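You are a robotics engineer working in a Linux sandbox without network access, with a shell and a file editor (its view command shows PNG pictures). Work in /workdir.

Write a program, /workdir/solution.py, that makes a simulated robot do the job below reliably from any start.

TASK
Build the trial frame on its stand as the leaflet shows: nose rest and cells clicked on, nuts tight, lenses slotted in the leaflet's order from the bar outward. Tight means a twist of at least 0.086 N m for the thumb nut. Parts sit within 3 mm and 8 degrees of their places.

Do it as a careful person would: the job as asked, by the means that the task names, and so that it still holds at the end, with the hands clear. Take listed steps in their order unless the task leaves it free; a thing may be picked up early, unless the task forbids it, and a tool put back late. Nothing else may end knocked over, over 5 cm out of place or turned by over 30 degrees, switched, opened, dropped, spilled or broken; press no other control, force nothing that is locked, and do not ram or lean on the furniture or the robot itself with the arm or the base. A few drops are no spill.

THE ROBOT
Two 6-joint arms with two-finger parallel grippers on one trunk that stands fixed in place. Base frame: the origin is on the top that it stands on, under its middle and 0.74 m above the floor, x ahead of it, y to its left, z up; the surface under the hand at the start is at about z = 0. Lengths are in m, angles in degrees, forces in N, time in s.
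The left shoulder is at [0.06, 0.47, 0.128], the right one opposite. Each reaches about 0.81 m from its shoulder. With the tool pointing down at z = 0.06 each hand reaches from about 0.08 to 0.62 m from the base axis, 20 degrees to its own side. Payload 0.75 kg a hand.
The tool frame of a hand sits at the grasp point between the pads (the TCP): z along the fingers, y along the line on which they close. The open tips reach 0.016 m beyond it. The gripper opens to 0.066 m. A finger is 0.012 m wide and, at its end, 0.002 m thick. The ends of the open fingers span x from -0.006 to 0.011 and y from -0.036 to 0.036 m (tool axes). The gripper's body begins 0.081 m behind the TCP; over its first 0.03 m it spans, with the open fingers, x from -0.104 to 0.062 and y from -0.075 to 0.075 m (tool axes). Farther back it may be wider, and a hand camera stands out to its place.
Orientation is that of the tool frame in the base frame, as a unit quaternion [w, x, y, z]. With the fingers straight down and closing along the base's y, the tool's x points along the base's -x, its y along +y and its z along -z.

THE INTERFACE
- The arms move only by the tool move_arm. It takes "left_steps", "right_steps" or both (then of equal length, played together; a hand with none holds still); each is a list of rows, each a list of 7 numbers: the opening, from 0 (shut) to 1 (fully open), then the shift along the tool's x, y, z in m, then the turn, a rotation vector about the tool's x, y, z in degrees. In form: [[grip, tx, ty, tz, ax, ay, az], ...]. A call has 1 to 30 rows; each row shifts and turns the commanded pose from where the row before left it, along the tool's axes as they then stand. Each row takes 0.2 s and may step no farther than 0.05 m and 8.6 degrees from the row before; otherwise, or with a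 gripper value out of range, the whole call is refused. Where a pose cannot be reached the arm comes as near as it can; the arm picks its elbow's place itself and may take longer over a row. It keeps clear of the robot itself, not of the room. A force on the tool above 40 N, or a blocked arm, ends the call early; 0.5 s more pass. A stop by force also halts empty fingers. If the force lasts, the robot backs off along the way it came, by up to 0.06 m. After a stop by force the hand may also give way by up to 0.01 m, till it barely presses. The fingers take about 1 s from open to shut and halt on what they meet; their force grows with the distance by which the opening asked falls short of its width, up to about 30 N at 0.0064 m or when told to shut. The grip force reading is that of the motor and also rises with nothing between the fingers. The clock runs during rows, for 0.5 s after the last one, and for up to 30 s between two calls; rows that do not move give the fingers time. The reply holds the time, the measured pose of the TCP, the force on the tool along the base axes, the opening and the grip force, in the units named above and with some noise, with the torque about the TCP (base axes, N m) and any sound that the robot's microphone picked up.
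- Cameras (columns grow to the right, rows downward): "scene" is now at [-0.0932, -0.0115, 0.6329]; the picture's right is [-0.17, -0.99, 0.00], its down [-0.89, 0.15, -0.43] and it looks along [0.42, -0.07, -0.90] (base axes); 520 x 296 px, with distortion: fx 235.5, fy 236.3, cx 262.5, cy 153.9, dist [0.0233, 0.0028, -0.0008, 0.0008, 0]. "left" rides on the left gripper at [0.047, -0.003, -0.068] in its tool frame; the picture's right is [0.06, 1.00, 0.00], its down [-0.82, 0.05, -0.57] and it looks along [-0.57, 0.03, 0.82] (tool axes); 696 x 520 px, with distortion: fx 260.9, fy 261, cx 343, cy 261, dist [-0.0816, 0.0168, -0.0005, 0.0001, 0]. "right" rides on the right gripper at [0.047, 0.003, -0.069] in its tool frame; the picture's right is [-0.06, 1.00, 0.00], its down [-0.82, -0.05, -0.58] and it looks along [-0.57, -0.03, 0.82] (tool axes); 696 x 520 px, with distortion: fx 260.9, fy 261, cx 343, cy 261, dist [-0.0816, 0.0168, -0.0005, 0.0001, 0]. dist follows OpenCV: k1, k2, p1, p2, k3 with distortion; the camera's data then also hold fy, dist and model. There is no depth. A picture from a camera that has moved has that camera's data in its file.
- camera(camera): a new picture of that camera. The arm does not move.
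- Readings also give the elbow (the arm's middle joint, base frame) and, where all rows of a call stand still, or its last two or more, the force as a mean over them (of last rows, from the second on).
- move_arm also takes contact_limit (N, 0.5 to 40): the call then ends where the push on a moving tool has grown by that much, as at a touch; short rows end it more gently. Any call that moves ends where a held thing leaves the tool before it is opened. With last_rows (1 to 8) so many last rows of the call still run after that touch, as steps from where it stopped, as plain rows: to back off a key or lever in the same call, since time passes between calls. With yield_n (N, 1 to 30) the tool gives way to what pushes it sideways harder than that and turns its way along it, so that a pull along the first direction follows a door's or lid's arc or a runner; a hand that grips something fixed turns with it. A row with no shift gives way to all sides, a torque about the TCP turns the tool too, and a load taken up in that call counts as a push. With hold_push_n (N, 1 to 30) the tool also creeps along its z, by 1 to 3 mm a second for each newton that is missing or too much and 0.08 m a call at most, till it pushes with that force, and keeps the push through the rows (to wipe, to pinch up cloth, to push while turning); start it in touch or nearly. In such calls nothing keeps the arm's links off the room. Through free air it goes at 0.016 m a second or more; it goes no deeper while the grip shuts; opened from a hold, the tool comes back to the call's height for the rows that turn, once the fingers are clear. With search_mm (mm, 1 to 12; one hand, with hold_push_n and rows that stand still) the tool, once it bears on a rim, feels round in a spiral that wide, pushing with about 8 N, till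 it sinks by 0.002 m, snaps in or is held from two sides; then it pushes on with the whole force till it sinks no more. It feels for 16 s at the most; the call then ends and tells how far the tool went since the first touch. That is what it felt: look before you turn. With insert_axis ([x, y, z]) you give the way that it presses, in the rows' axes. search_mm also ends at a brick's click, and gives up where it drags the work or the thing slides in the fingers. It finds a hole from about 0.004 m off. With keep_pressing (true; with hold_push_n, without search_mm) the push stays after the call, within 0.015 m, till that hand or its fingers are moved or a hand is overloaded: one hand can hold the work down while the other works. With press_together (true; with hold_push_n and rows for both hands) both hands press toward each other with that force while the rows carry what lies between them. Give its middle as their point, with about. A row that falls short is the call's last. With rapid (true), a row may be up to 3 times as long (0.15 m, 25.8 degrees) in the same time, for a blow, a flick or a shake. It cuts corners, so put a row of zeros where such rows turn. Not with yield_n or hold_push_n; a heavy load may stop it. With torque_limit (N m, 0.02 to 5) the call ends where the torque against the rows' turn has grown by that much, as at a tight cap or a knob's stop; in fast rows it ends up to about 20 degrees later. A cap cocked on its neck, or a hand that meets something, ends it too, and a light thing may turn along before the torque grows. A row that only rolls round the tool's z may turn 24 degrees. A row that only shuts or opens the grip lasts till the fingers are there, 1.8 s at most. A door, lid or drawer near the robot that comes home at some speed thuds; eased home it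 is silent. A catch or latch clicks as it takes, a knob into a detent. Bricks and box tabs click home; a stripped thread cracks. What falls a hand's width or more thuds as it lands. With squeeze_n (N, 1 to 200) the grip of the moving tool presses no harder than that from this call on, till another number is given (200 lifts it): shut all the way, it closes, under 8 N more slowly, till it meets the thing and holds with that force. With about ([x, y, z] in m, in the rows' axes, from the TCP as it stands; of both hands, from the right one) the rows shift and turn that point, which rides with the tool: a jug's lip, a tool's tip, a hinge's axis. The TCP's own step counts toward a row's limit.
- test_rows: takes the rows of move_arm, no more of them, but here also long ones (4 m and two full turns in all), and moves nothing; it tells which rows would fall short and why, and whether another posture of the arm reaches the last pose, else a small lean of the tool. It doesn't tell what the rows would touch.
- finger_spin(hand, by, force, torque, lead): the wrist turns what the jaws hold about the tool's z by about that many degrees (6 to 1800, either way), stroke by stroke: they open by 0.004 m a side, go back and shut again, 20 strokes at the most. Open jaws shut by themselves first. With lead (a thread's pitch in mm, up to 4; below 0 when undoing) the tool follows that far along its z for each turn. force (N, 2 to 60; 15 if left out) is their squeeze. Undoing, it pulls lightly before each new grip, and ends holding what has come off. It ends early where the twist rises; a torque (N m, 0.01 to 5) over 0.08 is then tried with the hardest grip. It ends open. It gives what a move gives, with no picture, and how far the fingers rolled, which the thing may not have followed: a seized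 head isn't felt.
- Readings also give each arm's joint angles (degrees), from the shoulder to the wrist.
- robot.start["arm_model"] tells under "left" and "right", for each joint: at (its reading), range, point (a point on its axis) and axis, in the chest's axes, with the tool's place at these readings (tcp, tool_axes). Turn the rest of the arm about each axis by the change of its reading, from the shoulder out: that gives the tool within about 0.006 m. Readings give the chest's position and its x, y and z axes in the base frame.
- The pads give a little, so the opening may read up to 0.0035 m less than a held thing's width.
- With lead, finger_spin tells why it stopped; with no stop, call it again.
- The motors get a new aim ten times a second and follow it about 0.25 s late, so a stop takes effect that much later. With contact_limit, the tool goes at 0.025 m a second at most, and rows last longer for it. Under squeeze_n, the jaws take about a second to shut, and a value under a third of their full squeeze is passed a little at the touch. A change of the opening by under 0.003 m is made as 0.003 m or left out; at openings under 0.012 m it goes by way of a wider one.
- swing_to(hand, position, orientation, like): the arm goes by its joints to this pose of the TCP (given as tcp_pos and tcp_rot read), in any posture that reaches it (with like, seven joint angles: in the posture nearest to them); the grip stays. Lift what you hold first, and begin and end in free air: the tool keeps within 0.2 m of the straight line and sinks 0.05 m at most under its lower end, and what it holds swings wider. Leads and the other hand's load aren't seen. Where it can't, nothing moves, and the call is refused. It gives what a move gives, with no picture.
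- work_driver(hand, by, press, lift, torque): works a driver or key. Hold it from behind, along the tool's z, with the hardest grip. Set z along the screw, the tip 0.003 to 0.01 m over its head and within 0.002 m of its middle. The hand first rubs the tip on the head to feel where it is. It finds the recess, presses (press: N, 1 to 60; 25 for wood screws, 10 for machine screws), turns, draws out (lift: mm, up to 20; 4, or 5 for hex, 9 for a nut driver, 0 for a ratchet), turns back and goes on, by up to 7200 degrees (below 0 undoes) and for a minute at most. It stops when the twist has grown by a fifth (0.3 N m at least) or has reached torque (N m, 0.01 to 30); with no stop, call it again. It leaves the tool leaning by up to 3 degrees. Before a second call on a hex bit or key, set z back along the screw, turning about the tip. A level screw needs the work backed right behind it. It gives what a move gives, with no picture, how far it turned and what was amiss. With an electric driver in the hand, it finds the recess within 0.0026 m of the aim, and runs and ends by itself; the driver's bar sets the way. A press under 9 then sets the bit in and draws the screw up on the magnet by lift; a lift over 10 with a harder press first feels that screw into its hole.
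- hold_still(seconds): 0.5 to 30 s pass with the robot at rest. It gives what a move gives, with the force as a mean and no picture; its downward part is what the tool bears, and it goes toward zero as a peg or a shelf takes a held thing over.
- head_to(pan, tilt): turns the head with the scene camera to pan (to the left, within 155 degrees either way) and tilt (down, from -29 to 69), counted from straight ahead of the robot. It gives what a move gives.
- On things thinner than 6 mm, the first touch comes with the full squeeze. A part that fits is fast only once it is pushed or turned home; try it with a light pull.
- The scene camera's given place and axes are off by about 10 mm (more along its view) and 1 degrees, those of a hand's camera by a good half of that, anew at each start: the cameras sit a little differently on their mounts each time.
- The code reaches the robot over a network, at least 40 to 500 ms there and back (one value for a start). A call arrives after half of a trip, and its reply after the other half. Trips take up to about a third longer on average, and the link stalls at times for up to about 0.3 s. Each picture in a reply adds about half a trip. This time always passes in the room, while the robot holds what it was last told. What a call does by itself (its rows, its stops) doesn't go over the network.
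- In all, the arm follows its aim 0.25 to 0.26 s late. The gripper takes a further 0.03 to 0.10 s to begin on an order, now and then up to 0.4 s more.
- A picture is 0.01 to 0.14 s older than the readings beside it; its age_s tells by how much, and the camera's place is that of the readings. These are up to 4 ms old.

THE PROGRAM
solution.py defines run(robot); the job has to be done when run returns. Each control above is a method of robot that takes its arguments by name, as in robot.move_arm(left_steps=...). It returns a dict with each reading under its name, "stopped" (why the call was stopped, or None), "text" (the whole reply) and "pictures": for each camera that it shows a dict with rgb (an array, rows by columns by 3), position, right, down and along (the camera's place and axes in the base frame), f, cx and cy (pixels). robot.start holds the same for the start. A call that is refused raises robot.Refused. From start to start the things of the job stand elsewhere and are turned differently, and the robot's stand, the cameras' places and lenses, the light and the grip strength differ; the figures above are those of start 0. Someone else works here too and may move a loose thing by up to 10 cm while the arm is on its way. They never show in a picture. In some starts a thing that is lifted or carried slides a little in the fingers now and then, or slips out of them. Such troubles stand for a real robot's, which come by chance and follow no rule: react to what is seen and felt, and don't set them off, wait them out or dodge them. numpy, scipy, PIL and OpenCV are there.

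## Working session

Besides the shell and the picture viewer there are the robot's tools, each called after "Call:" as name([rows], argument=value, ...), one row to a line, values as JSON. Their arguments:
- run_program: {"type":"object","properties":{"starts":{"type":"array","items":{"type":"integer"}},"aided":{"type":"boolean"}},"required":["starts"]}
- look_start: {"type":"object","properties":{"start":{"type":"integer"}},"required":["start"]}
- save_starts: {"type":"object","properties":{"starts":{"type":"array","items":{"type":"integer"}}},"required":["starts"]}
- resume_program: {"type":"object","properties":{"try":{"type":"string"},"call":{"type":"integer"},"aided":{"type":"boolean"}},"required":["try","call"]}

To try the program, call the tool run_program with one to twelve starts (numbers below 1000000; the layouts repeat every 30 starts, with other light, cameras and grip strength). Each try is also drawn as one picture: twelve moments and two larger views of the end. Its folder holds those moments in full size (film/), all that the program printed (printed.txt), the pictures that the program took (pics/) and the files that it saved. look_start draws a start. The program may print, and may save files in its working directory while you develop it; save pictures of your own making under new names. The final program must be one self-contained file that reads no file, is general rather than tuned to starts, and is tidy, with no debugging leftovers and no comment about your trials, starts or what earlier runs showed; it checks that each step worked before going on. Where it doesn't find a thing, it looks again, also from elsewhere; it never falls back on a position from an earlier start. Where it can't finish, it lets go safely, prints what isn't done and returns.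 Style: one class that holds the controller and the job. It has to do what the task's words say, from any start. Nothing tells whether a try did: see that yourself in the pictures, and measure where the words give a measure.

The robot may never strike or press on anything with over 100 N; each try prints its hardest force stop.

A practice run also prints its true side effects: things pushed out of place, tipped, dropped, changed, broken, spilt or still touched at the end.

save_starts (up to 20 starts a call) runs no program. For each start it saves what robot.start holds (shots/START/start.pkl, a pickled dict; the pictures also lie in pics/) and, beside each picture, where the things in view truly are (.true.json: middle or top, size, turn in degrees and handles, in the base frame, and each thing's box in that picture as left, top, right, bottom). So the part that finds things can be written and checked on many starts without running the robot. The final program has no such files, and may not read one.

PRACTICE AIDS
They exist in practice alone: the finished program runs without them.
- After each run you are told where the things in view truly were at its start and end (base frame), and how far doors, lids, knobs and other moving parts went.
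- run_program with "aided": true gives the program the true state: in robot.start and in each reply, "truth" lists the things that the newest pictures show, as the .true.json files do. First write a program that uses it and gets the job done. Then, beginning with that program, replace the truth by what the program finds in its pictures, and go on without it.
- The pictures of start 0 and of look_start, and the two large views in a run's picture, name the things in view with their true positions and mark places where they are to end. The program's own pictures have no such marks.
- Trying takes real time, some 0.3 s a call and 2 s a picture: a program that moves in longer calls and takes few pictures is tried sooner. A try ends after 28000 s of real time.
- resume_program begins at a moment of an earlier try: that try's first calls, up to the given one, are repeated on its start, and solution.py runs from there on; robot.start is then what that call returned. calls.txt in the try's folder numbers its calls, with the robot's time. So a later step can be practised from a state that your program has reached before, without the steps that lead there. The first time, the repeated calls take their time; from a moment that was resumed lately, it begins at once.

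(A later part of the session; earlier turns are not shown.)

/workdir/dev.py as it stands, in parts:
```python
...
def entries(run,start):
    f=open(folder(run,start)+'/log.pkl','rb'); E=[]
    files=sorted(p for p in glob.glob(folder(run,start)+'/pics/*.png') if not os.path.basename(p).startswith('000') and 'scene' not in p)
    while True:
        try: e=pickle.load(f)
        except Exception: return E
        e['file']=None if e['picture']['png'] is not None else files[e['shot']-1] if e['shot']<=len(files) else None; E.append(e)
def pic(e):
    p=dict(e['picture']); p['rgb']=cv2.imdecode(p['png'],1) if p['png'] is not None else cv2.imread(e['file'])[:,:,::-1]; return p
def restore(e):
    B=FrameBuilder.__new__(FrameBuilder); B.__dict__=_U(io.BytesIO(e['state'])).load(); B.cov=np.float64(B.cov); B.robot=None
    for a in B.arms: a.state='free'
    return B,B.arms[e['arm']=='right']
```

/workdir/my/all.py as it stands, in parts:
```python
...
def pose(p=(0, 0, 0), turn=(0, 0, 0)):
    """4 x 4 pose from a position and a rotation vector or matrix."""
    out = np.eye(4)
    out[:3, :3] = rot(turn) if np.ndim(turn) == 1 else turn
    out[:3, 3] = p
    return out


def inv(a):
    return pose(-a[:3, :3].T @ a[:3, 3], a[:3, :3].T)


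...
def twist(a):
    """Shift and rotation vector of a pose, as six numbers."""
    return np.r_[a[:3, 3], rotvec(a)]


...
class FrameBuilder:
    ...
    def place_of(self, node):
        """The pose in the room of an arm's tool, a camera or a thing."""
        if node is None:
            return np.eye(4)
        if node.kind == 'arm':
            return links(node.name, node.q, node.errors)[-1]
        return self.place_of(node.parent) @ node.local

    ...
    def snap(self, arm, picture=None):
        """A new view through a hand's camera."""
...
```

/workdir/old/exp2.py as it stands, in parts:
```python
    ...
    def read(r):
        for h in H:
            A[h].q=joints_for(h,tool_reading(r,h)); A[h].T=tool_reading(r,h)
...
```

```bash
cd /workdir && cat lg.sh ins.py v.py dev.py; ls runs/ | tail -14; ls runs/019_start7
```

```text
#!/bin/bash
# lg.sh run start [from call] [to call]: compact log
sed -E 's/(left|right) joints allow a turn[^|]*\|? ?//; s/(lens|parts) board [0-9,+]+ n[0-9]+ d[0-9]\.[0-9]\/0\.[0-9];? ?//g; s/ +/ /g' runs/$(printf %03d $1)_start$2/log.txt | grep -vE '> move_arm None *$' | awk -v a=${3:-0} -v b=${4:-99999} '{c=substr($2,2)+0} ($2!~/^c[0-9]/)||(c>=a&&c<=b)' | cut -d' ' -f3- | cut -c1-${W:-260}
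# ins.py run kind starts... : each insertion of a kind in one line, with the truth at the next picture
exec(open('dev.py').read()); import re
TN={'bridge bar':'bar','lens cell':'cell','thumb nut':'nut','nose rest':'nose rest','side arm':'side arm','minus sphere lens':'red lens','plus sphere lens':'black lens','minus cylinder lens':'yellow lens','plus cylinder lens':'blue lens','filter lens':'green lens','prism lens':'white lens'}
run,kind=int(sys.argv[1]),sys.argv[2]
def truth(e,name):
    B,_=restore(e); th=[t for t in B.parts if t.name==name][0]; T=e['truth'] or []; S=[t for t in T if t['name']=='trial frame stand']
    if not S: return '?'
    S=turn_z(S[0]['yaw'],np.array(S[0]['centre'])*(1000,1000,0)); G=np.eye(4); n=th
    while n.base is not None: G=n.goal@G; n=n.base
    c=[(carry(inv(S@G),np.array(t['centre'])*1000)-th.shape.middle,t) for t in T if TN.get(t['name'])==th.model]
    if not c: return '?'
    d,t=min(c,key=lambda x:np.linalg.norm(x[0])); return f"T{d.round().astype(int)}y{wrap(t['yaw']-yaw_of(S)):.0f}t{t['tilt']}"
for s in sys.argv[3:]:
    E={e['shot']:e for e in entries(run,int(s))}; L=open(folder(run,int(s))+'/log.txt').read().split('\n'); on=None
    for l in L:
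        m=re.match(r'\s*\d+ c(\d+) (\S+) ?(.*)',l)
        if m and m[2].isupper() and m[2]!='PARK':
            if on: print(re.sub(' +',' ',o)+(' !'+m[3][:40] if m[2]=='SETBACK' else '')); on=None
            mm=re.match(r'(left|right) ([a-z ]+) \[',m[3]) if m[2]=='INSERT' else re.match(r'()([a-z ]+)',m[3]) if m[2]=='PUSH_HOME' else None
            if mm and mm[2].endswith(kind): on=mm[2]; o=f'{s} c{m[1]} {mm[1][:1] or "push"} {on[:3]}:'; low=False
        elif on:
            w=l.split(None,2)[2] if len(l.split())>2 else ''
            if w.startswith('aside'): o+=' a'+str(max(map(float,re.findall(r'[\d.]+',w))))
            if w.startswith('lower'): v=re.findall(r'-?[\d.]+',w); o+=f' {float(v[1]):.1f}/{float(v[4]):.0f}'; low=True
            if 'snap' in w: o+=' SNAP'
            if w.startswith('#') and low: k=int(w.split()[0][1:]); o+=f' #{k}'+truth(E[k],on)
            if w.startswith('sits'): o+=' '+w[5:]
# v.py run start shots... : pictures with the models after replaying the look; prints the truth of things on the stand
exec(open('dev.py').read())
run,s=int(sys.argv[1]),int(sys.argv[2]); E={e['shot']:e for e in entries(run,s)}; ims=[]
TN={'bridge bar':'bar','lens cell':'cell','thumb nut':'nut','nose rest':'nose rest','side arm':'side arm','minus sphere lens':'red lens','plus sphere lens':'black lens','minus cylinder lens':'yellow lens','plus cylinder lens':'blue lens','filter lens':'green lens','prism lens':'white lens'}
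Z=float(os.environ.get('Z',1.3)); box_=[int(x) for x in os.environ.get('BOX','150,20,550,330').split(',')]
for a in sys.argv[3:]:
    e=E[int(a.rstrip('r'))]; B,arm=restore(e); p=pic(e); v=B.snap(arm,p)
    if a[-1]!='r':
        B.track_plates(v)
        for t in B.parts:
            if t.state in('held','placed'): B.track(v,t,LEEWAY[t.state])
    items=[] if a[-1]=='r' else [(t.shape,B.place_of(t),B.sight(v,t,B.place_of(t))[1]) for t in B.things if t.state!='unseen' and B.in_view(v,t)>0 and (t in B.parts or os.environ.get('P'))]
    im=draw(p['rgb'],v,items,Z,flip=False); x0,y0,x1,y1=[int(k*Z) for k in box_]; im=np.ascontiguousarray(im[y0:y1,x0:x1][::-1,::-1]); cv2.putText(im,a,(3,14),0,0.5,(255,0,255),1); ims.append(im)
    T=e['truth'] or []; S=[t for t in T if t['name']=='trial frame stand']
    if S and os.environ.get('T','1')=='1':
        S=turn_z(S[0]['yaw'],np.array(S[0]['centre'])*(1000,1000,0)); o=[]
        for t in T:
            if t['name'] in TN:
                c=carry(inv(S),np.array(t['centre'])*1000)
                if abs(c[0])<100 and abs(c[1])<90: o.append(f"{TN[t['name']]} {(c-SHAPES[TN[t['name']]].middle-(0,-30,76)).round().astype(int)} y{wrap(t['yaw']-yaw_of(S)):.0f} t{t['tilt']}")
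        print(a,'; '.join(o))
tile(ims,width=int(os.environ.get('WIDTH',1600)))
import glob,pickle,time,sys
exec(compile(''.join(open(f).read() for f in sorted(glob.glob('/workdir/src/[a-z]_*.py'))),'/workdir/my/all.py','exec'))
open('/workdir/my/all.py','w').write(''.join(open(f).read() for f in sorted(glob.glob('/workdir/src/[a-z]_*.py'))))
from lib import sheet,load
np.set_printoptions(precision=2,suppress=True,linewidth=190)
def tile(ims,out='my/a.png',width=1800):
    rows=[[]]
    for im in ims:
        if rows[-1] and sum(i.shape[1]+4 for i in rows[-1])+im.shape[1]>width: rows.append([])
        rows[-1].append(im)
    R=[]
    for r in rows:
        h=max(i.shape[0] for i in r); x=np.hstack([cv2.copyMakeBorder(i,0,h-i.shape[0]+4,0,4,0) for i in r]); R.append(x)
    w=max(r.shape[1] for r in R); cv2.imwrite(out,np.vstack([cv2.copyMakeBorder(r,0,0,0,w-r.shape[1],0) for r in R]))
MOUNT={'left':pose((47.05,-2.82,-68.7),(-28.083,-26.428,83.64)),'right':pose((47.05,2.82,-68.7),(-26.85,-28.553,90.216))}
def start_truth(s):
    import json; T={}
    for f in glob.glob(f'/workdir/shots/{s}/pics/*.true.json'):
        for t in json.load(open(f))['things']: T[t['name'],tuple(t['centre'])]=t
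    return list(T.values())
class Fake:
    class Refused(Exception): pass
    def __init__(s,start): s.start=start
def fake(s): return Fake(pickle.load(open(f'/workdir/shots/{s}/start.pkl','rb')))
def draw(rgb,view,items,scale=2,crop=None,flip=True,text=''):
    "items: (shape, place in room[, others]) or fit lines"
    im=cv2.resize(np.uint8(rgb)[:,:,::-1],None,fx=scale,fy=scale,interpolation=cv2.INTER_CUBIC); P=[]
    for it in items:
        o=outline(view,it[0],inv(view.pose)@it[1],it[2] if len(it)>2 else (),2.5); P.append(o.pixel)
        if not len(o.pixel): continue
        off,w=find_edges(view,o,3); g=borne_out(off,w,np.zeros(len(off)),1.0)
        for p,gg in zip(o.pixel,g): cv2.circle(im,tuple(np.round(((p+0.5)*scale-0.5)*4).astype(int)),3,(0,255,0) if gg>0.3 else (0,0,255),-1,cv2.LINE_AA,2)
    if crop is not None and len(np.vstack(P)):
        P=np.vstack(P if crop>0 else P[-1:]); lo=np.maximum(0,(P.min(0)-abs(crop))*scale).astype(int); hi=((P.max(0)+abs(crop))*scale).astype(int); im=im[lo[1]:hi[1],lo[0]:hi[0]]
    im=np.ascontiguousarray(im[::-1,::-1] if flip else im)
    if text: cv2.putText(im,text,(3,14),0,0.5,(255,0,255),1,cv2.LINE_AA)
    return im
STARTS=list(range(30))+[46,76,106,136,166,196,226,256]
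class Sim:
    "kinematic stand-in for the robot: rows are followed exactly"
    class Refused(Exception): pass
    def __init__(s,n):
        s.start=fake(n).start; s.T={h:tool_reading(s.start,h) for h in SIDE}; s.op={h:66. for h in SIDE}; s.t=0
        s.m={h:inv(s.T[h])@camera_reading(s.start['pictures'][h]) for h in SIDE}
    def reply(s):
        r={'stopped':None,'time':s.t,'text':''}
        for h,T in s.T.items():
            q=joints_for(h,T); q=q-drag(q,0); T=links(h,q)[-1]; x,y,z,w=Rotation.from_matrix(T[:3,:3]).as_quat()
            r.update({h+'_tcp_pos':T[:3,3]/1000,h+'_tcp_rot':[w,x,y,z],h+'_joint angles':np.insert(q,2,0),h+'_opening':s.op[h]/1000,h+'_ft_force':[0,0,0],h+'_grip_force':0})
        return r
    def swing_to(s,hand,position,orientation,like):
        s.T[hand]=tool_reading({hand+'_tcp_pos':position,hand+'_tcp_rot':orientation},hand); return s.reply()
    def move_arm(s,**kw):
        for h in SIDE:
            for r in kw.get(h+'_steps',[]): s.T[h]=s.T[h]@pose(np.array(r[1:4])*1000,r[4:]); s.op[h]=66*r[0]; s.t+=0.2
        return s.reply()
    def camera(s,camera):
        C=tool_reading(s.reply(),camera)@s.m[camera]; p=dict(s.start['pictures'][camera]); p.update(position=C[:3,3]/1000,right=C[:3,0],down=C[:3,1],along=C[:3,2]); return {'pictures':{camera:p}}
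import io,os,json
class _U(pickle.Unpickler):
    def persistent_load(s,k): return SHAPES.get(k)
    def find_class(s,m,n): return Node if n in('Node','SimpleNamespace') else super().find_class(m,n)
def folder(run,start): return f'/workdir/runs/{run:03d}_start{start}'
def entries(run,start):
    f=open(folder(run,start)+'/log.pkl','rb'); E=[]
    files=sorted(p for p in glob.glob(folder(run,start)+'/pics/*.png') if not os.path.basename(p).startswith('000') and 'scene' not in p)
    while True:
        try: e=pickle.load(f)
        except Exception: return E
        e['file']=None if e['picture']['png'] is not None else files[e['shot']-1] if e['shot']<=len(files) else None; E.append(e)
def pic(e):
    p=dict(e['picture']); p['rgb']=cv2.imdecode(p['png'],1) if p['png'] is not None else cv2.imread(e['file'])[:,:,::-1]; return p
def restore(e):
    B=FrameBuilder.__new__(FrameBuilder); B.__dict__=_U(io.BytesIO(e['state'])).load(); B.cov=np.float64(B.cov); B.robot=None
    for a in B.arms: a.state='free'
    return B,B.arms[e['arm']=='right']
018_start2
018_start24
019_start10
019_start106
019_start11
019_start13
019_start136
019_start14
019_start166
019_start46
019_start5
019_start7
019_start76
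019_start8
calls.txt
film
film.png
log.pkl
log.txt
pics
printed.txt
scene.pkl
solution.py
states
```

```bash
cd /workdir && W=170 ./lg.sh 019 166 40 420 | head -210
```

```text
./lg.sh: line 3: printf: 019: invalid octal number
sed: can't read runs/001_start166/log.txt: No such file or directory
```

```bash
cd /workdir && W=150 ./lg.sh 19 166 95 420 | grep -v '^lower' | head -170
```

```text
c97 aside [0.1 0.1]
c98 lower 9.50 8.98 [ 0.5 -1.2 1.7]
c99 lower 6.50 7.46 [ 1.7 -1.6 1.7]
c100 lower 3.50 5.36 [ 1. -1.4 3.3]
c101 lower 0.50 1.84 [ 0.1 -2. 2. ]
c102 lower -2.50 0.44 [ 1.5 -1.4 7.6]
c103 lower -5.50 0.23 [ 0.6 -3.9 12.8]
c104 > move_arm None heard: snap
c104 lower -8.73 -0.81 [-0.3 1. 16.1]
c108 #24 L stand 65 n687 d0.3/0.0; bar 50,51 n348 d0.3/0.1; left cell 49,49 n455 d0.9/0.5
c108 sits True [-0.4 -0.5 -0.1] 0.54 [-0.1]
c108 PLAN right cell 0.4s
c108 PICK left right cell grasp[ 0. 0. -1.5]z[ 0. 0. -1.]y[ 0. -1. 0.] [0. 0. 0. 0. 0. 0.] 40.70
c110 #25 L right cell 56,55 n472 d0.6/0.5
c112 #26 L right cell 54,53 n523 d0.3/0.2
c117 aside [0.3]
c118 lower -0.14 0.63 [ 0.6 -0.3 2.6]
c119 lower -0.94 -0.57 [ 0.8 -1.8 2.3]
c121 opening 16.20
c123 #27 L right cell 59,59 n456 d0.2/0.6
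c123 PLAN right cell 0.0s
c123 INSERT left right cell [32. 0. 0. 0. 0. 0.] 30.70
c125 #28 L stand 59 n491 d1.0/0.0; right cell 49,49 n479 d0.5/0.8; bar 46,47 n206 d1.0/0.0
c127 #29 L stand 63 n667 d0.3/0.1; right cell 50,50 n480 d0.1/0.1; bar 48,51 n341 d0.4/0.1
c132 aside [0.4 0.4]
c133 lower 9.50 10.71 [ 1.5 -1.1 2.4]
c134 lower 6.50 7.98 [ 1.3 -1.7 2.2]
c135 lower 3.50 4.30 [ 0.5 -1.6 1.3]
c136 lower 0.50 2.58 [ 1.1 -1.7 1.6]
c137 lower -2.50 0.87 [ 0.4 -1. 6.4]
c138 lower -5.50 0.44 [-0.7 0.7 14.4]
c139 > move_arm None heard: snap
c139 lower -8.95 -1.22 [ 0.1 0.6 17.4]
c143 #30 L stand 61 n709 d0.5/0.1; bar 44,53 n332 d2.4/6.0; right cell 48,48 n385 d1.0/6.0
c143 sits True [ 0.4 -0.2 -0.3] 0.30 [-0.3]
c143 PLAN red lens 4.3s
c143 PICK right red lens grasp[ 0. 0. 38.]z[ 0. 0. -1.]y[ 0. -1. 0.] [0. 0. 0. 0. 0. 0.] 26.70
c143 PARK left
c146 #31 R stand 64 n319 d1.2/0.2; red lens 75 n108 d1.2/1.4
c148 #32 R stand 65 n328 d1.1/0.0; red lens 69,67 n135 d1.1/0.9
c153 aside [0.2]
c154 lower -0.03 -1.05 [1.7 1.5 2. ]
c156 opening 1.80
c158 #33 R stand 51 n121 d1.2/0.1; red lens 68,72 n91 d0.9/1.4
c158 PLAN red lens 0.0s
c158 INSERT right red lens [ 0. -12.4 -27.3 0. 0. 0. ] 8.70
c161 #34 R stand 78 n330 d3.3/0.5; red lens 62,62 n90 d0.7/1.5; bar 68,68 n230 d3.4/0.7; left cell 54,55 n398 d3.5/0.6
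c161 SETBACK the bar is not as it was
c161 RECOVER
c162 EXAMINE bar
c162 PARK right
c167 #35 L stand 67 n354 d1.0/0.1
c169 #36 L stand 68 n308 d0.5/0.1
c171 #37 L stand 66 n417 d0.6/0.1
c171 PLAN red lens 0.0s
c171 INSERT right red lens [ 0. -12.4 -27.3 0. 0. 0. ] 8.70
c171 PARK left
c175 #38 R stand 79 n327 d2.5/0.2; red lens 63,62 n91 d0.4/0.8; bar 60,66 n230 d2.6/0.2; left cell 52,54 n405 d2.6/0.3
c177 #39 R stand 81 n306 d1.0/0.0; red lens 4,39 n87 d3.6/7.7; left cell 41,50 n454 d2.7/4.3
c182 aside [9.2 9.6]
c188 aside [1.2 1.2]
c189 lower 6.27 0.44 [ 2.6 9.4 15.7]
c190 lower 5.47 0.35 [ 3.5 10.1 15. ]
c194 #40 R stand 79 n332 d1.5/0.0; !left cell 23,26 n422; red lens 32,40 n52 d3.1/3.3
c194 sits True [ 0.3 -1.3 -0. ] 2.92 [-0.1]
c194 PLAN black lens 3.9s
c194 PICK right black lens grasp[ 0. 0. 38.]z[ 0.3 0. -1. ]y[ 0. -1. 0.] [0. 0. 0. 0. 0. 0.] 26.70
c198 #41 R stand 71 n403 d1.2/0.1; !parts board 70 n61; black lens 63,67 n60 d1.5/1.4
c200 #42 R stand 73 n383 d1.5/0.1; black lens 65,63 n110 d1.2/1.1
c205 aside [0.5]
c206 lower 0.95 -1.36 [1.3 3.2 1.1]
c208 opening 1.80
c210 #43 R stand 69 n91 d1.2/0.0; black lens 54,58 n48 d0.3/1.3
c210 PLAN black lens 0.0s
c210 INSERT right black lens [ 0. -12.4 -26.3 0. 0. 0. ] 8.70
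c213 #44 R !stand 21,25+1 n397; !lens board 19,17+3 n160; !parts board 0 n220; black lens 55,44 n48 d0.2/0.6; bar 31,39 n111 d3.7/0.4; !right cell 18,
c213 SETBACK the stand does not show
c213 RECOVER
c214 SURVEY
c214 PARK right
c219 #45 L stand 60 n501 d0.5/0.1; 
c219 PLAN black lens 0.0s
c219 INSERT right black lens [ 0. -12.4 -26.3 0. 0. 0. ] 8.70
c219 PARK left
c222 #46 R stand 67 n431 d1.2/0.2; black lens 56,53 n47 d0.3/0.4; bar 63,63 n167 d1.4/0.2; right cell 60,61 n372 d1.5/0.3
c224 #47 R stand 66 n439 d1.7/0.2; !black lens 4,18 n46; right cell 31,32 n185 d1.8/0.2
c224 SETBACK the black lens does not show
c224 RECOVER
c225 REVIEW_LOAD right
c229 #48 R stand 78 n585 d0.9/0.1; !black lens 1,4 n47
c229 SET_ASIDE right
c232 lower 133.51 132.30 [0.3 0.7 1.8]
c233 lower 130.51 128.65 [-0.1 -0.8 0.8]
c234 lower 127.51 127.08 [0.8 2. 2.7]
c235 lower 124.51 123.17 [0.3 2.2 1.9]
c236 lower 121.51 120.07 [0.5 1.6 2.3]
c237 lower 118.51 117.15 [0.1 1.8 3.2]
c238 lower 115.51 114.75 [0.8 1. 2.7]
c239 lower 112.51 111.55 [0.1 0.7 3.5]
c240 lower 109.51 107.84 [-0.2 0.1 1.7]
c241 lower 106.51 105.23 [0.1 0.6 1.9]
c242 lower 103.51 101.82 [0.7 1.9 2.5]
c243 lower 100.51 98.30 [0.6 1.7 1.5]
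c244 lower 97.51 95.92 [-0.4 1.5 3.1]
c245 lower 94.51 93.61 [0.9 2. 3. ]
c246 lower 91.51 90.00 [0.5 1.2 2.6]
c247 lower 88.51 87.10 [-0.1 2. 3. ]
c248 lower 85.51 83.37 [0.6 1.7 2.5]
c249 lower 82.51 81.21 [1.3 2.4 2.3]
c250 lower 79.51 78.82 [-0.5 0.1 3.7]
c251 lower 76.51 74.50 [0.5 2.6 2. ]
c252 lower 73.51 72.30 [-0.1 1.1 2.4]
c253 lower 70.51 69.09 [0.2 1.2 2.2]
c254 lower 67.51 65.69 [0.4 0.2 2.6]
c255 lower 64.51 62.36 [-0.1 2.7 1.7]
c256 lower 61.51 59.58 [0.4 1.5 3.4]
c257 lower 58.51 56.27 [0. 1.7 2.5]
c258 lower 55.51 53.88 [-0.1 1.8 1.7]
c259 lower 52.51 50.77 [0.1 0.3 2.1]
c260 lower 49.51 48.37 [0.2 1.4 2.4]
c261 lower 46.51 44.68 [0.2 1.4 2.3]
c262 lower 43.51 43.38 [0.8 1.1 8.7]
c263 lower 40.51 42.67 [ 0. 2.5 10.9]
c263 LOSE black lens
c266 FIND black lens
c266 SEARCH [black lens] [131.7 -14.6] 130
c268 #49 R stand 80 n489 d1.1/0.1
c270 #50 R stand 79 n448 d1.0/0.1; 
c272 #51 R stand 66 n519 d0.9/0.1; 
c272 best black lens 24 0.71 [118.8 6.6 31.9] up [-0.1 -0. 1. ]
c272 EXAMINE black lens
c274 #52 R stand 75 n363 d2.2/0.3; 
c274 SETBACK the right arm has no clear way
c274 RECOVER
c275 EXAMINE black lens
c277 #53 R stand 77 n370 d1.8/0.2; 
c277 SETBACK the right arm has no clear way
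c277 RECOVER
c278 EXAMINE black lens
c280 #54 R stand 76 n370 d1.5/0.1; 
c280 SETBACK the right arm has no clear way
c280 RECOVER
c281 EXAMINE black lens
c283 #55 R stand 77 n369 d1.6/0.1; 
c283 SETBACK the right arm has no clear way
c283 RECOVER
c284 EXAMINE black lens
c286 #56 R stand 75 n369 d1.4/0.1; 
c286 SETBACK the right arm has no clear way
c286 RECOVER
c287 EXAMINE black lens
c289 #57 R stand 75 n371 d1.5/0.2; 
c289 SETBACK the right arm has no clear way
c289 RECOVER
c290 EXAMINE black lens
c292 #58 R stand 76 n369 d2.0/0.2; 
c292 SKIPPED black lens the right arm has no clear way
c292 RECOVER
c293 PLAN yellow lens 5.8s
c293 PICK right yellow lens grasp[ 0. 0. 38.]z[ 0. 0. -1.]y[0. 1. 0.] [0. 0. 0. 0. 0. 0.] 26.70
c295 #59 R yellow lens 75 n106 d1.2/0.6
c297 #60 R yellow lens 66,65 n128 d1.8/0.3
c302 aside [0.8]
c303 lower 0.10 0.12 [0.4 0.1 2.6]
c305 opening 1.80
c307 #61 R yellow lens 61,63 n88 d0.2/1.6
c307 PLAN yellow lens 0.1s
c307 INSERT right yellow lens [ 0. -19.4 -28.3 0. 0. 0. ] 8.70
c309 #62 R !stand 66,27+1 n436; yellow lens 58,57 n87 d0.3/0.3; bar 37,43 n117 d5.2/0.6; !left cell 21,24 n239
c309 SETBACK the stand does not show
```

```bash
cd /workdir && BOX=120,0,580,400 Z=1.1 python v.py 19 166 34r 38r 39r 40r 46r 47r
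```

```text
34r bar [-1 -1  0] y0 t6; red lens [-42  -5  29] y0 t8; cell [31  2  0] y1 t6; cell [-33   2   0] y0 t6
38r bar [-1 -1  0] y0 t6; red lens [-41  -4  30] y1 t8; cell [31  2  0] y1 t6; cell [-33   2   0] y0 t6
39r bar [0 0 0] y0 t1; red lens [-38  -6  22] y2 t19; cell [32  0  0] y1 t1; cell [-32   0   0] y0 t1
40r bar [-1 -2  0] y0 t13; red lens [-22 -14 -42] y34 t77; cell [31  5 -2] y1 t13; cell [-33   4  -2] y0 t13
46r bar [ 0 -1  0] y0 t4; red lens [-21 -18 -40] y10 t75; black lens [20 -4 27] y1 t9; cell [33  2  0] y1 t4; cell [-31   1   0] y0 t4
47r bar [ 0 -3  0] y0 t20; red lens [-21 -11 -43] y47 t79; black lens [ 23 -14  19] y2 t21; cell [33  8 -2] y1 t20; cell [-32   7  -2] y0 t20
```

View /workdir/my/a.png

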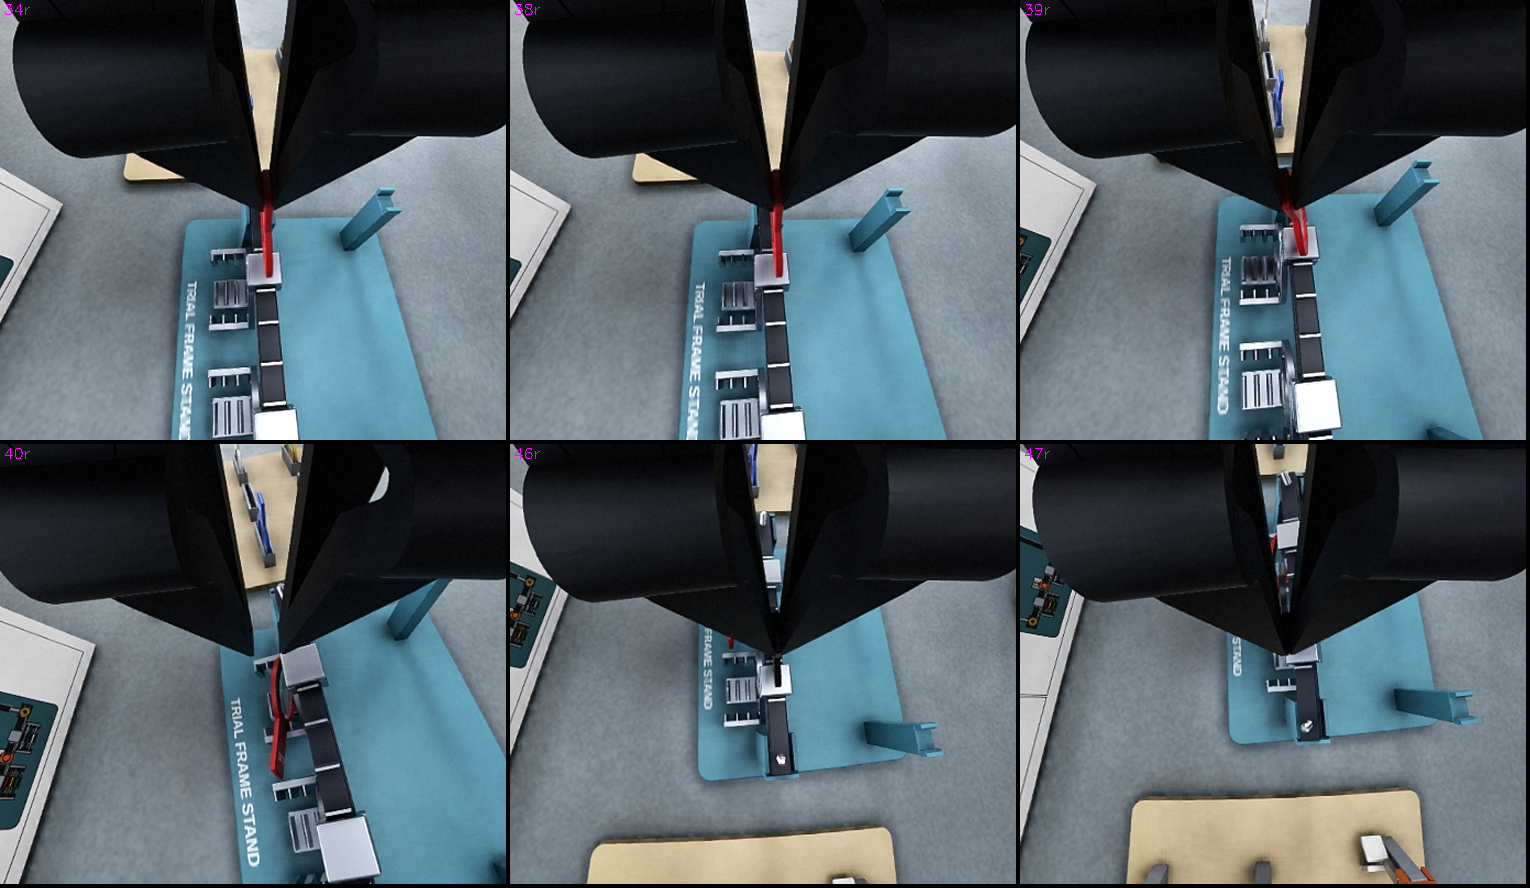

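```bash
cd /workdir && cat > my/q1.py <<'E'
exec(open('dev.py').read())
run,s=int(sys.argv[1]),int(sys.argv[2]); E={e['shot']:e for e in entries(run,s)}
for k in map(int,sys.argv[4:]):
    e=E[k]; B,arm=restore(e); v=B.snap(arm,pic(e)); S=B.place_of(B.stand)
    t=[t for t in B.parts if t.name==sys.argv[3]][0]
    print(k,'est',twist(inv(S@pose((0,-30,76)))@B.place_of(t)),'local',twist(t.local),'q',arm.q,'wanted',arm.wanted, 'aim',arm.aim)
    print([ (x['name'],x['centre'],x['size']) for x in e['truth'] if 'minus sph' in x['name'] or 'stand' in x['name']], twist(S))
E
python my/q1.py 19 166 'red lens' 31 33 34 38 39
```

```text
31 est [-231.77   -4.25  -48.69   -5.44   -0.37 -176.57] local [-1.25 -7.92 27.31  0.14 -3.53  0.08] q [ 46.86  11.28  95.55  -4.48  78.98 -44.61] wanted [ 46.78  11.23  95.8   -4.55  78.75 -44.66] aim [ 46.91  11.16  95.87  -4.69  78.47 -44.62]
[('trial frame stand', [0.291, 0.031, 0.041], [0.184, 0.16, 0.082]), ('minus sphere lens', [0.33, -0.199, 0.038], [0.038, 0.003, 0.06])] [293.    32.43   0.     0.     0.    92.2 ]
33 est [-230.22   -3.68  -23.43   -6.79   -1.3  -177.94] local [  2.8    0.    48.71 180.    -0.    -0.02] q [ 47.59  12.96  98.06  -5.58  75.03 -41.87] wanted [ 47.49  12.59  98.63  -5.72  74.44 -41.94] aim [ 47.42  10.52  97.64  -5.54  74.69 -42.31]
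[('trial frame stand', [0.291, 0.031, 0.041], [0.184, 0.16, 0.082]), ('minus sphere lens', [0.33, -0.199, 0.064], [0.038, 0.003, 0.06])] [293.09  32.45   0.     0.     0.    92.14]
34 est [-42.18  -4.66  30.6    8.32   3.18  -0.16] local [   3.4    -0.11   48.64 -179.5    -0.47   -1.98] q [ 57.02  52.8   19.83   4.08 116.98 150.18] wanted [ 56.98  55.06  16.     4.26 119.53 150.72] aim [ 57.12  52.42  15.01   4.17 119.22 150.35]
[('trial frame stand', [0.291, 0.031, 0.041], [0.184, 0.16, 0.082]), ('minus sphere lens', [0.327, -0.01, 0.116], [0.038, 0.003, 0.06])] [293.16  32.47   0.     0.     0.    92.14]
38 est [-41.87  -3.55  32.77   7.54   1.93   0.1 ] local [   3.06   -0.17   48.46 -179.88   -0.02    0.31] q [ 57.34  53.3   18.53   3.64 117.76 150.34] wanted [ 57.21  55.21  16.     3.7  119.72 150.8 ] aim [ 57.36  52.53  15.05   3.63 119.45 150.51]
[('trial frame stand', [0.291, 0.031, 0.041], [0.184, 0.16, 0.082]), ('minus sphere lens', [0.326, -0.009, 0.117], [0.038, 0.003, 0.06])] [292.81  32.32   0.     0.     0.    92.14]
39 est [-33.73  -9.74  21.76   5.06  -2.3    0.04] local [  2.82  -0.22  48.59 179.9   -0.07  -1.57] q [ 57.25  46.68  33.06   3.37 105.73 149.31] wanted [ 57.17  50.06  31.67   2.83 105.47 149.32] aim [ 56.86  47.55  31.94   2.75 105.36 149.02]
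[('trial frame stand', [0.291, 0.031, 0.041], [0.184, 0.16, 0.082]), ('minus sphere lens', [0.328, -0.006, 0.109], [0.038, 0.003, 0.06])] [292.97  32.31   0.     0.     0.    92.17]
```

```bash
cd /workdir && for a in "5 165 185" "11 148 165" "7 285 315" "10 280 312"; do echo "== $a"; W=170 ./lg.sh 19 $a; done
```

```text
== 5 165 185
c165 lower 0.50 2.56 [-2.8 -1.5 7.5]
c166 lower -2.50 2.60 [-5. -3.8 10.5]
c167 lower -8.10 -0.04 [-4. -3.7 11.7]
c168 lower -11.10 -0.04 [-4.8 -4. 16.1]
c169 lower -14.10 -0.08 [-5. -3.7 18. ]
c170 lower -17.10 -0.18 [-4.9 -7.6 17.9]
c171 lower -20.10 -0.17 [-6.7 -9. 19.3]
c172 lower -23.10 -0.28 [ -7.9 -15.5 21.1]
c173 lower -26.10 -0.27 [ -8.4 -12.4 25.5]
c174 lower -27.60 -0.23 [ -9.3 -13.9 26. ]
c175 lower -29.10 -0.34 [ -9.8 -15.8 26.9]
c176 lower -30.60 -0.30 [ -9.9 -15.3 29. ]
c177 lower -32.10 -0.39 [-10.7 -18.1 29.5]
c178 lower -33.60 -0.46 [-11.3 -19.1 31.4]
c179 > move_arm stopped in row 2 (right hand): the force on the tool passed its limit at 42 N (the readings are from after the stop); the commanded pose is now the measur
c179 SETBACK the right arm was stopped: stopped in row 2 (right hand): the force on the tool passed its limit at 42 N (the readings are from after the stop); the commande
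c179 RECOVER
c180 > move_arm None stops so far: 1, the hardest at 42 N
c180 PLAN nose rest 0.0s
c180 INSERT right nose rest [0. 0. 0. 0. 0. 0.] 30.70
c181 > swing_to None stops so far: 1, the hardest at 42 N
c182 > move_arm None stops so far: 1, the hardest at 42 N
c183 #35 R stand 49 n431 d2.1/0.1; nose rest 33,41 n143 d2.0/3.7; !bar 23,26 n264
c183 SETBACK the bar is not as it was
c183 RECOVER
c184 > move_arm None stops so far: 1, the hardest at 42 N
c184 EXAMINE bar
c184 PARK right
c185 > move_arm None stops so far: 1, the hardest at 42 N
"solution.py", line 2237, in run
'experiment' in globals(): experiment(B)

"solution.py", line 2278, in experiment


"solution.py", line 2133, in work
Setback(f'the {thing.name} could not be fitted')
bar could not be fitted

== 11 148 165
c148 lower -13.08 -0.08 [-0.8 -2.2 12.9]
c149 lower -16.08 -0.33 [-2.8 -7.2 14.8]
c150 lower -19.08 -0.41 [ -6.4 -12.7 16.5]
c151 lower -22.08 -0.41 [ -3.8 -11.1 17.4]
c152 lower -25.08 -0.44 [ -7.2 -16.3 20.7]
c153 lower -28.08 -0.72 [ -9.3 -20.9 22.7]
c154 lower -29.58 -0.65 [ -9.7 -19.4 23.3]
c155 lower -31.08 -0.83 [-11.4 -21.6 24.5]
c156 lower -32.58 -1.14 [-11.7 -24.3 26.1]
c157 lower -34.08 -1.62 [-11.7 -23. 25.5]
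c158 lower -35.58 -1.80 [-12.5 -24.3 26.5]
c159 lower -37.08 -2.10 [-11.3 -25.1 27.3]
c160 > move_arm stopped in row 2 (right hand): the force on the tool passed its limit at 40 N (the readings are from after the stop); the commanded pose is now the measur
c160 SETBACK the right arm was stopped: stopped in row 2 (right hand): the force on the tool passed its limit at 40 N (the readings are from after the stop); the commande
c160 RECOVER
c161 > move_arm None stops so far: 1, the hardest at 40 N
c161 PLAN nose rest 0.0s
c161 INSERT right nose rest [0. 0. 0. 0. 0. 0.] 22.70
c162 > swing_to None stops so far: 1, the hardest at 40 N
c163 > move_arm None stops so far: 1, the hardest at 40 N
c164 #38 R stand 66 n355 d2.5/0.1; nose rest 57,56 n276 d1.3/1.8; bar 36,65 n209 d7.2/2.2
c164 SETBACK the bar is not as it was
c164 RECOVER
c165 > move_arm None stops so far: 1, the hardest at 40 N
c165 EXAMINE bar
c165 PARK right
"solution.py", line 2237, in run
'experiment' in globals(): experiment(B)

"solution.py", line 2278, in experiment


"solution.py", line 2135, in work


"solution.py", line 2214, in advance
s.now>LIMIT: raise TimeoutError

TimeoutError

== 7 285 315
c287 aside [0.7 0.5]
c288 lower 9.51 9.42 [ 1.8 -1.7 2.8]
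c289 lower 6.51 9.01 [ 0.8 -0.7 7. ]
c290 lower 3.51 4.42 [-0.4 1. 3.7]
c291 lower 0.51 1.32 [0.3 1.4 3.4]
c292 lower -2.49 -0.29 [ 0.8 0.2 12.7]
c293 lower -5.21 -0.41 [ 1. -0.8 15.8]
c297 #62 L stand 67 n647 d1.1/0.2; bar 35,37 n84 d1.1/0.2; left side arm 70,71 n267 d1.3/0.5
c297 sits True [0.2 0.3 0. ] 0.35 [-0.1]
c297 PLAN right side arm 0.5s
c297 PICK left right side arm grasp[ 0. 55. 5.5]z[ 0. 0.3 -1. ]y[1. 0. 0.] [0. 0. 0. 0. 0. 0.] 32.80
c299 #63 L stand 76 n298 d0.9/0.2; right side arm 75 n216 d1.2/0.1
c301 #64 L right side arm 69,70 n284 d0.6/0.3
c306 aside [0.7]
c307 lower -1.00 -1.13 [ 1.1 -0.3 3.6]
c309 opening 8.10
c311 #65 L stand 75 n178 d0.5/0.2; right side arm 68,68 n284 d0.6/0.4
c311 PLAN right side arm 0.0s
c311 INSERT left right side arm [70. 0. 0. 0. 0. 0.] 22.80
c313 #66 L stand 70 n357 d5.5/0.5; right side arm 71 n287 d0.5/0.7; !bar 27,35 n47
c313 SETBACK the bar is not as it was
c313 RECOVER
c314 EXAMINE bar
c314 PARK left
"solution.py", line 2237, in run
'experiment' in globals(): experiment(B)

"solution.py", line 2278, in experiment


"solution.py", line 2135, in work


"solution.py", line 2214, in advance
s.now>LIMIT: raise TimeoutError

TimeoutError

== 10 280 312
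c280 #54 L stand 68 n710 d1.5/0.3; left side arm 74 n245 d0.6/0.8; bar 43,52 n401 d1.7/5.1
c282 #55 L stand 67 n700 d1.2/0.2; left side arm 75 n236 d0.1/0.1; bar 46,49 n448 d1.2/0.9
c287 aside [1.6 2.2]
c290 > move_arm None left hand out of reach, approached as far as the arm can: row 1 (row 1: joint 3 at its end (1 is at the shoulder); short by 0.019 m and 1.0 degrees)
c291 > move_arm None left hand out of reach, approached as far as the arm can: row 1 (row 1: joint 3 at its end (1 is at the shoulder); short by 0.011 m and 0.0 degrees)
c293 aside [2.1 2.1]
c294 > move_arm None left hand out of reach, approached as far as the arm can: row 1 (row 1: the arm is stretched; short by 0.023 m and 0.0 degrees)
c299 aside [3. 2.7]
c299 SETBACK the left hand does not come into line
c299 RECOVER
c301 PLAN left side arm 0.7s
c301 LAY_DOWN left left side arm [130. 70.8 1.4 12.1 0. 0. ]
c304 > move_arm stopped in row 30 (left hand): the arm was blocked; the commanded pose is now the measured one stops so far: 1 | stopped in row 30 (left hand): the arm wa
c304 SETBACK the left arm was stopped: stopped in row 30 (left hand): the arm was blocked; the commanded pose is now the measured one
c304 RECOVER
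c304 PLAN left side arm 0.5s
c304 LAY_DOWN left left side arm [130. 70.8 1.4 12.1 0. 0. ]
c305 > swing_to None stops so far: 1
c306 > move_arm stopped in row 14 (left hand): the arm was blocked; the commanded pose is now the measured one stops so far: 2 | stopped in row 14 (left hand): the arm wa
c306 SETBACK the left arm was stopped: stopped in row 14 (left hand): the arm was blocked; the commanded pose is now the measured one
c306 RECOVER
c306 PLAN left side arm 0.6s
c306 LAY_DOWN left left side arm [130. 70.8 1.4 12.1 0. 0. ]
c307 > swing_to None stops so far: 2
c308 > move_arm stopped in row 14 (left hand): the arm was blocked; the commanded pose is now the measured one stops so far: 3 | stopped in row 14 (left hand): the arm wa
c308 SETBACK the left arm was stopped: stopped in row 14 (left hand): the arm was blocked; the commanded pose is now the measured one
c308 RECOVER
c308 PLAN left side arm 0.8s
c308 LAY_DOWN left left side arm [130. 70.8 1.4 12.1 0. 0. ]
c309 > swing_to None stops so far: 3
c310 > move_arm stopped in row 14 (left hand): the arm was blocked; the commanded pose is now the measured one stops so far: 4 | stopped in row 14 (left hand): the arm wa
c310 SETBACK the left arm was stopped: stopped in row 14 (left hand): the arm was blocked; the commanded pose is now the measured one
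c310 RECOVER
c310 PLAN left side arm 0.5s
c310 LAY_DOWN left left side arm [130. 70.8 1.4 12.1 0. 0. ]
c311 > swing_to None stops so far: 4
c312 > move_arm stopped in row 14 (left hand): the arm was blocked; the commanded pose is now the measured one stops so far: 5 | stopped in row 14 (left hand): the arm wa
c312 SETBACK the left arm was stopped: stopped in row 14 (left hand): the arm was blocked; the commanded pose is now the measured one
c312 RECOVER
c312 PLAN left side arm 0.6s
c312 LAY_DOWN left left side arm [130. 70.8 1.4 12.1 0. 0. ]
"solution.py", line 2237, in run
'experiment' in globals(): experiment(B)

"solution.py", line 2278, in experiment


"solution.py", line 2135, in work


"solution.py", line 2214, in advance
s.now>LIMIT: raise TimeoutError

TimeoutError
```

```bash
cd /workdir && python ins.py 19 'nose rest' 5 7 8 10 11 13 14 | cut -c1-330; python ins.py 19 cell 7 8 10 13 136 14| cut -c1-300; grep -n "INSERT\|#3[0-9]" runs/019_start5/log.txt | head -12 | cut -c1-150;  grep -n "INSERT\|#3[0-9]" runs/019_start11/log.txt | head -12 | cut -c1-150; head -c 600 runs/019_start10/calls.txt
```

```text
5 c138 r nos: a1.7 a2.9 a0.4 7.3/2 5.4/2 4.0/4 2.6/8 2.6/10 -0.0/12 -0.0/16 -0.1/18 -0.2/18 -0.2/19 -0.3/21 -0.3/26 -0.2/26 -0.3/27 -0.3/29 -0.4/30 -0.5/31 SNAP !the right arm was stopped: stopped in ro
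5 c180 r nos: !the bar is not as it was
7 c118 r nos: a1.3 a0.2 10.8/2 7.5/3 4.2/1 1.6/2 1.2/4 1.2/8 -0.1/12 -0.3/16 -0.2/18 -0.4/19 -0.5/22 SNAP -1.1/23 #35T[-1 0 0]y0t0 True [-0. 0.2 0. ] 0.39 [0.]
8 c166 l nos: a0.5 7.9/1 5.5/2 2.9/2 1.1/4 0.9/9 0.0/11 0.1/14 0.1/16 0.0/19 SNAP -0.9/22 #45T[-1 0 0]y0t0 True [ 1. 0.1 -0.3] 0.99 [-0.2]
10 c130 l nos: a0.2 8.8/2 5.2/2 2.7/2 1.5/4 1.2/6 1.0/9 -0.2/12 -0.2/15 -0.5/16 -0.7/18 -0.9/19 -1.0/21 -1.2/23 -1.3/24 -1.5/24 -1.9/24 -2.3/24 -2.7/24 -2.9/25 -7.4/20 #35T[-1 -1 1]y-2t0 True [0.8 0.6 0.3] 1.60 [0.2]
10 c163 push nos: a0.5 1.8/10 1.7/14 1.5/17 1.4/18 SNAP 0.6/20 #38T[ 0 -1 0]y-2t0 True [0.3 0.5 0.2] 1.36 [0.1]
11 c125 r nos: a0.9 a0.4 9.1/2 7.2/2 3.7/2 1.6/4 1.4/5 1.7/7 1.6/8 -0.1/13 -0.3/15 -0.4/16 -0.4/17 -0.4/21 -0.7/23 -0.7/23 -0.8/24 -1.1/26 -1.6/26 -1.8/26 -2.1/27 !the right arm was stopped: stopped in ro
11 c161 r nos: !the bar is not as it was
11 c277 r nos: !the bar is not as it was
11 c400 r nos:
13 c193 l nos: a0.9 a0.7 11.1/2 8.2/2 4.7/2 1.4/3 1.1/6 1.0/8 -0.1/11 -0.2/15 -0.3/17 -0.4/22 -0.5/24 -0.6/24 SNAP -1.5/25 #54T[0 1 0]y0t0 True [0.2 0.1 0.2] 0.63 [0.1]
14 c138 r nos: a0.5 9.0/2 6.8/3 3.8/3 0.9/4 0.8/5 0.7/7 0.1/8 -0.0/11 0.0/15 -0.1/18 -0.0/18 -0.2/22 -0.3/22 SNAP -0.9/24 #41T[-1 1 0]y0t0 True [ 0.3 0.1 -0.6] 0.88 [-0.6]
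7 c163 l lef: a0.4 10.1/2 6.6/2 4.1/2 1.4/3 1.0/11 -0.2/16 SNAP -0.9/19 #41T[1 0 0]y0t0 True [ 0. -0.4 -0. ] 0.52 [-0.]
7 c218 r rig: a1.1 a1.3 a1.2 11.0/3 9.8/11 #53T[ 1 -1 10]y-1t0 !the right cell does not go in
7 c244 r rig: a0.1 9.8/2 7.9/2 4.6/2 0.7/2 SNAP -1.3/10 #56T[0 0 0]y-1t2 True [-0.6 0.4 -0.2] 0.75 [-0.]
8 c205 l lef: a0.7 8.6/2 5.9/3 3.7/3 0.7/13 SNAP -0.3/13 #51T[-1 0 0]y0t0 True [-0.2 -0.1 -0.2] 0.39 [-0.2]
8 c256 r rig: a0.7 8.7/2 3.6/2 -0.0/9 -0.2/12 0.0/13 0.0/14 0.0/10 -0.1/16 SNAP -1.1/19 #62T[0 0 0]y0t0 True [-0.2 -0.3 -0.2] 0.23 [-0.2]
10 c197 l lef: a0.8 a0.1 6.0/2 5.3/2 0.1/1 -0.1/2 -1.1/9 SNAP -0.9/14 #44T[-1 -1 0]y0t0 True [-0.2 0.3 -0.2] 0.84 [-0.]
10 c236 l rig: a1.2 a0.2 10.7/2 9.0/3 5.9/4 1.4/2 0.4/4 -0.0/10 SNAP -1.2/16 #50T[-1 1 0]y0t5 True [ 0.2 2.3 -2.2] 6.40 [-1.1]
13 c239 l lef: a0.7 9.9/2 6.9/2 4.1/2 1.3/4 0.9/15 SNAP -0.8/17 #60T[-1 1 0]y0t0 True [-0.3 0.1 -0. ] 0.96 [-0.]
13 c302 r rig: a1.1 a0.6 9.1/2 7.2/2 6.0/3 1.5/2 0.3/1 -1.7/2 -2.2/5 -2.4/2 -2.4/4 -2.6/6 -0.3/12 SNAP -1.3/14 #71T[0 0 0]y-1t1 True [ 0.5 0.4 -0.3] 1.11 [-0.2]
136 c166 l lef: a0.2 8.9/1 6.6/2 4.2/3 3.0/10 -0.2/13 -0.4/17 -0.5/16 SNAP -1.2/18 #33T[0 0 0]y0t0 True [-0.3 -0.4 -0. ] 0.69 [-0.]
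136 c201 l rig: a0.9 a0.2 10.2/2 7.8/2 4.0/2 1.6/2 0.1/12 SNAP -0.8/13 #39T[0 2 0]y1t5 True [ 0. 1.1 -0.2] 2.49 [0.2]
14 c215 l lef: a0.5 9.7/2 7.9/1 5.4/3 1.7/1 0.6/10 -0.1/15 SNAP -0.6/14 #57T[0 1 0]y0t0 True [ 0.1 -0.1 -0.1] 0.44 [-0.1]
59:   112 c59 INSERT right bar [  0. -30.  76.   0.   0.   0.] 23.80
90:   199 c113  #30 R parts board 72 n447 d2.1/0.3; stand 68 n317 d1.9/0.4; nose rest 60,59 n115 d1.9/0.9
91:   202 c115  #31 R parts board 63 n170 d1.1/0.1; stand 54 n263 d1.1/0.1; nose rest 50,51 n268 d0.7/0.9
98:   225 c138  #32 R parts board 68 n137 d0.8/0.1; stand 53 n309 d0.6/0.1; nose rest 54,55 n144 d0.3/1.7
100:   225 c138 INSERT right nose rest [0. 0. 0. 0. 0. 0.] 30.70
101:   233 c142  #33 R parts board 68 n528 d1.5/0.1; stand 64 n454 d1.7/0.1; lens board 72 n412 d1.5/0.1; nose rest 51,50 n143 d0.4/0.2; bar 69,68 n27
102:   236 c144  #34 R stand 68 n648 d2.1/0.1; parts board 75 n578 d1.8/0.1; lens board 69 n462 d2.3/0.1; nose rest 52,53 n144 d0.0/0.1; bar 70,67 n36
128:   274 c180 INSERT right nose rest [0. 0. 0. 0. 0. 0.] 30.70
131:   276 c183  #35 R parts board 69 n506 d2.2/0.1; stand 49 n431 d2.1/0.1; lens board 73 n404 d1.9/0.1; nose rest 33,41 n143 d2.0/3.7; !bar 23,26 n2
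139:   285 c187  #36 L stand 66 n634 d0.4/0.1; lens board 64 n421 d0.8/0.2
141:   289 c189  #37 L parts board 57 n529 d0.3/0.2; stand 68 n523 d0.7/0.2; lens board 65 n805 d1.2/0.2
143:   292 c191  #38 L parts board 63 n298 d1.2/0.3; stand 69 n412 d0.6/0.3
63:   121 c60 INSERT right bar [  0. -30.  76.   0.   0.   0.] 23.80
80:   160 c91  #30 L parts board 74 n701 d0.2/0.1; stand 62 n191 d0.4/0.1; nose rest 55,55 n310 d0.9/2.4
84:   170 c94  #31 L lens board 72 n630 d0.6/0.1; stand 69 n290 d0.2/0.2; nose rest 53,54 n315 d0.5/1.1
88:   180 c102  #32 L lens board 75 n381 d0.7/0.2; stand 57 n237 d0.6/0.2; nose rest 60,60 n282 d1.1/0.7
92:   197 c106  #33 R stand 75 n544 d2.1/0.2; lens board 76 n208 d1.9/0.2; nose rest 67,66 n140 d2.1/0.3
93:   200 c108  #34 R stand 55 n302 d1.6/0.2; nose rest 65,64 n247 d1.5/0.8
99:   219 c125  #35 R stand 63 n346 d2.1/0.2; nose rest 64,64 n288 d1.0/2.0
101:   219 c125 INSERT right nose rest [0. 0. 0. 0. 0. 0.] 22.70
102:   226 c127  #36 R parts board 65 n311 d2.3/0.1; stand 67 n354 d2.3/0.1; nose rest 55,55 n289 d0.1/0.8; bar 58,60 n208 d2.4/0.4
103:   228 c129  #37 R parts board 60 n256 d2.2/0.1; stand 73 n381 d2.1/0.1; nose rest 56,56 n280 d0.2/0.3; bar 52,55 n418 d2.2/0.3
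130:   266 c161 INSERT right nose rest [0. 0. 0. 0. 0. 0.] 22.70
133:   268 c164  #38 R parts board 66 n313 d2.2/0.1; stand 66 n355 d2.5/0.1; nose rest 57,56 n276 d1.3/1.8; bar 36,65 n209 d7.2/2.2
1 2.2 s swing_to
2 4.7 s move_arm
3 5.0 s camera
4 8.3 s swing_to
5 10.8 s move_arm
6 11.2 s camera
7 15.9 s move_arm
8 16.3 s camera
9 20.6 s move_arm
10 21.1 s camera
11 25.0 s move_arm
12 25.4 s camera
13 29.4 s move_arm
14 29.7 s camera
15 35.6 s move_arm
16 36.0 s camera
17 40.0 s move_arm
18 40.3 s camera
19 46.7 s move_arm
20 47.0 s camera
21 50.8 s move_arm
22 51.2 s camera
23 55.4 s move_arm
24 55.8 s camera
25 60.0 s move_arm
26 60.3 s camera
27 64.7 s move_arm
28 65.1 s camera
29 69.2 s move_arm
30 69.6 s camera
31 76.2 s move_arm
32 76.6 s camera
33 80.0 s move_arm
34 80.3 s camera
```

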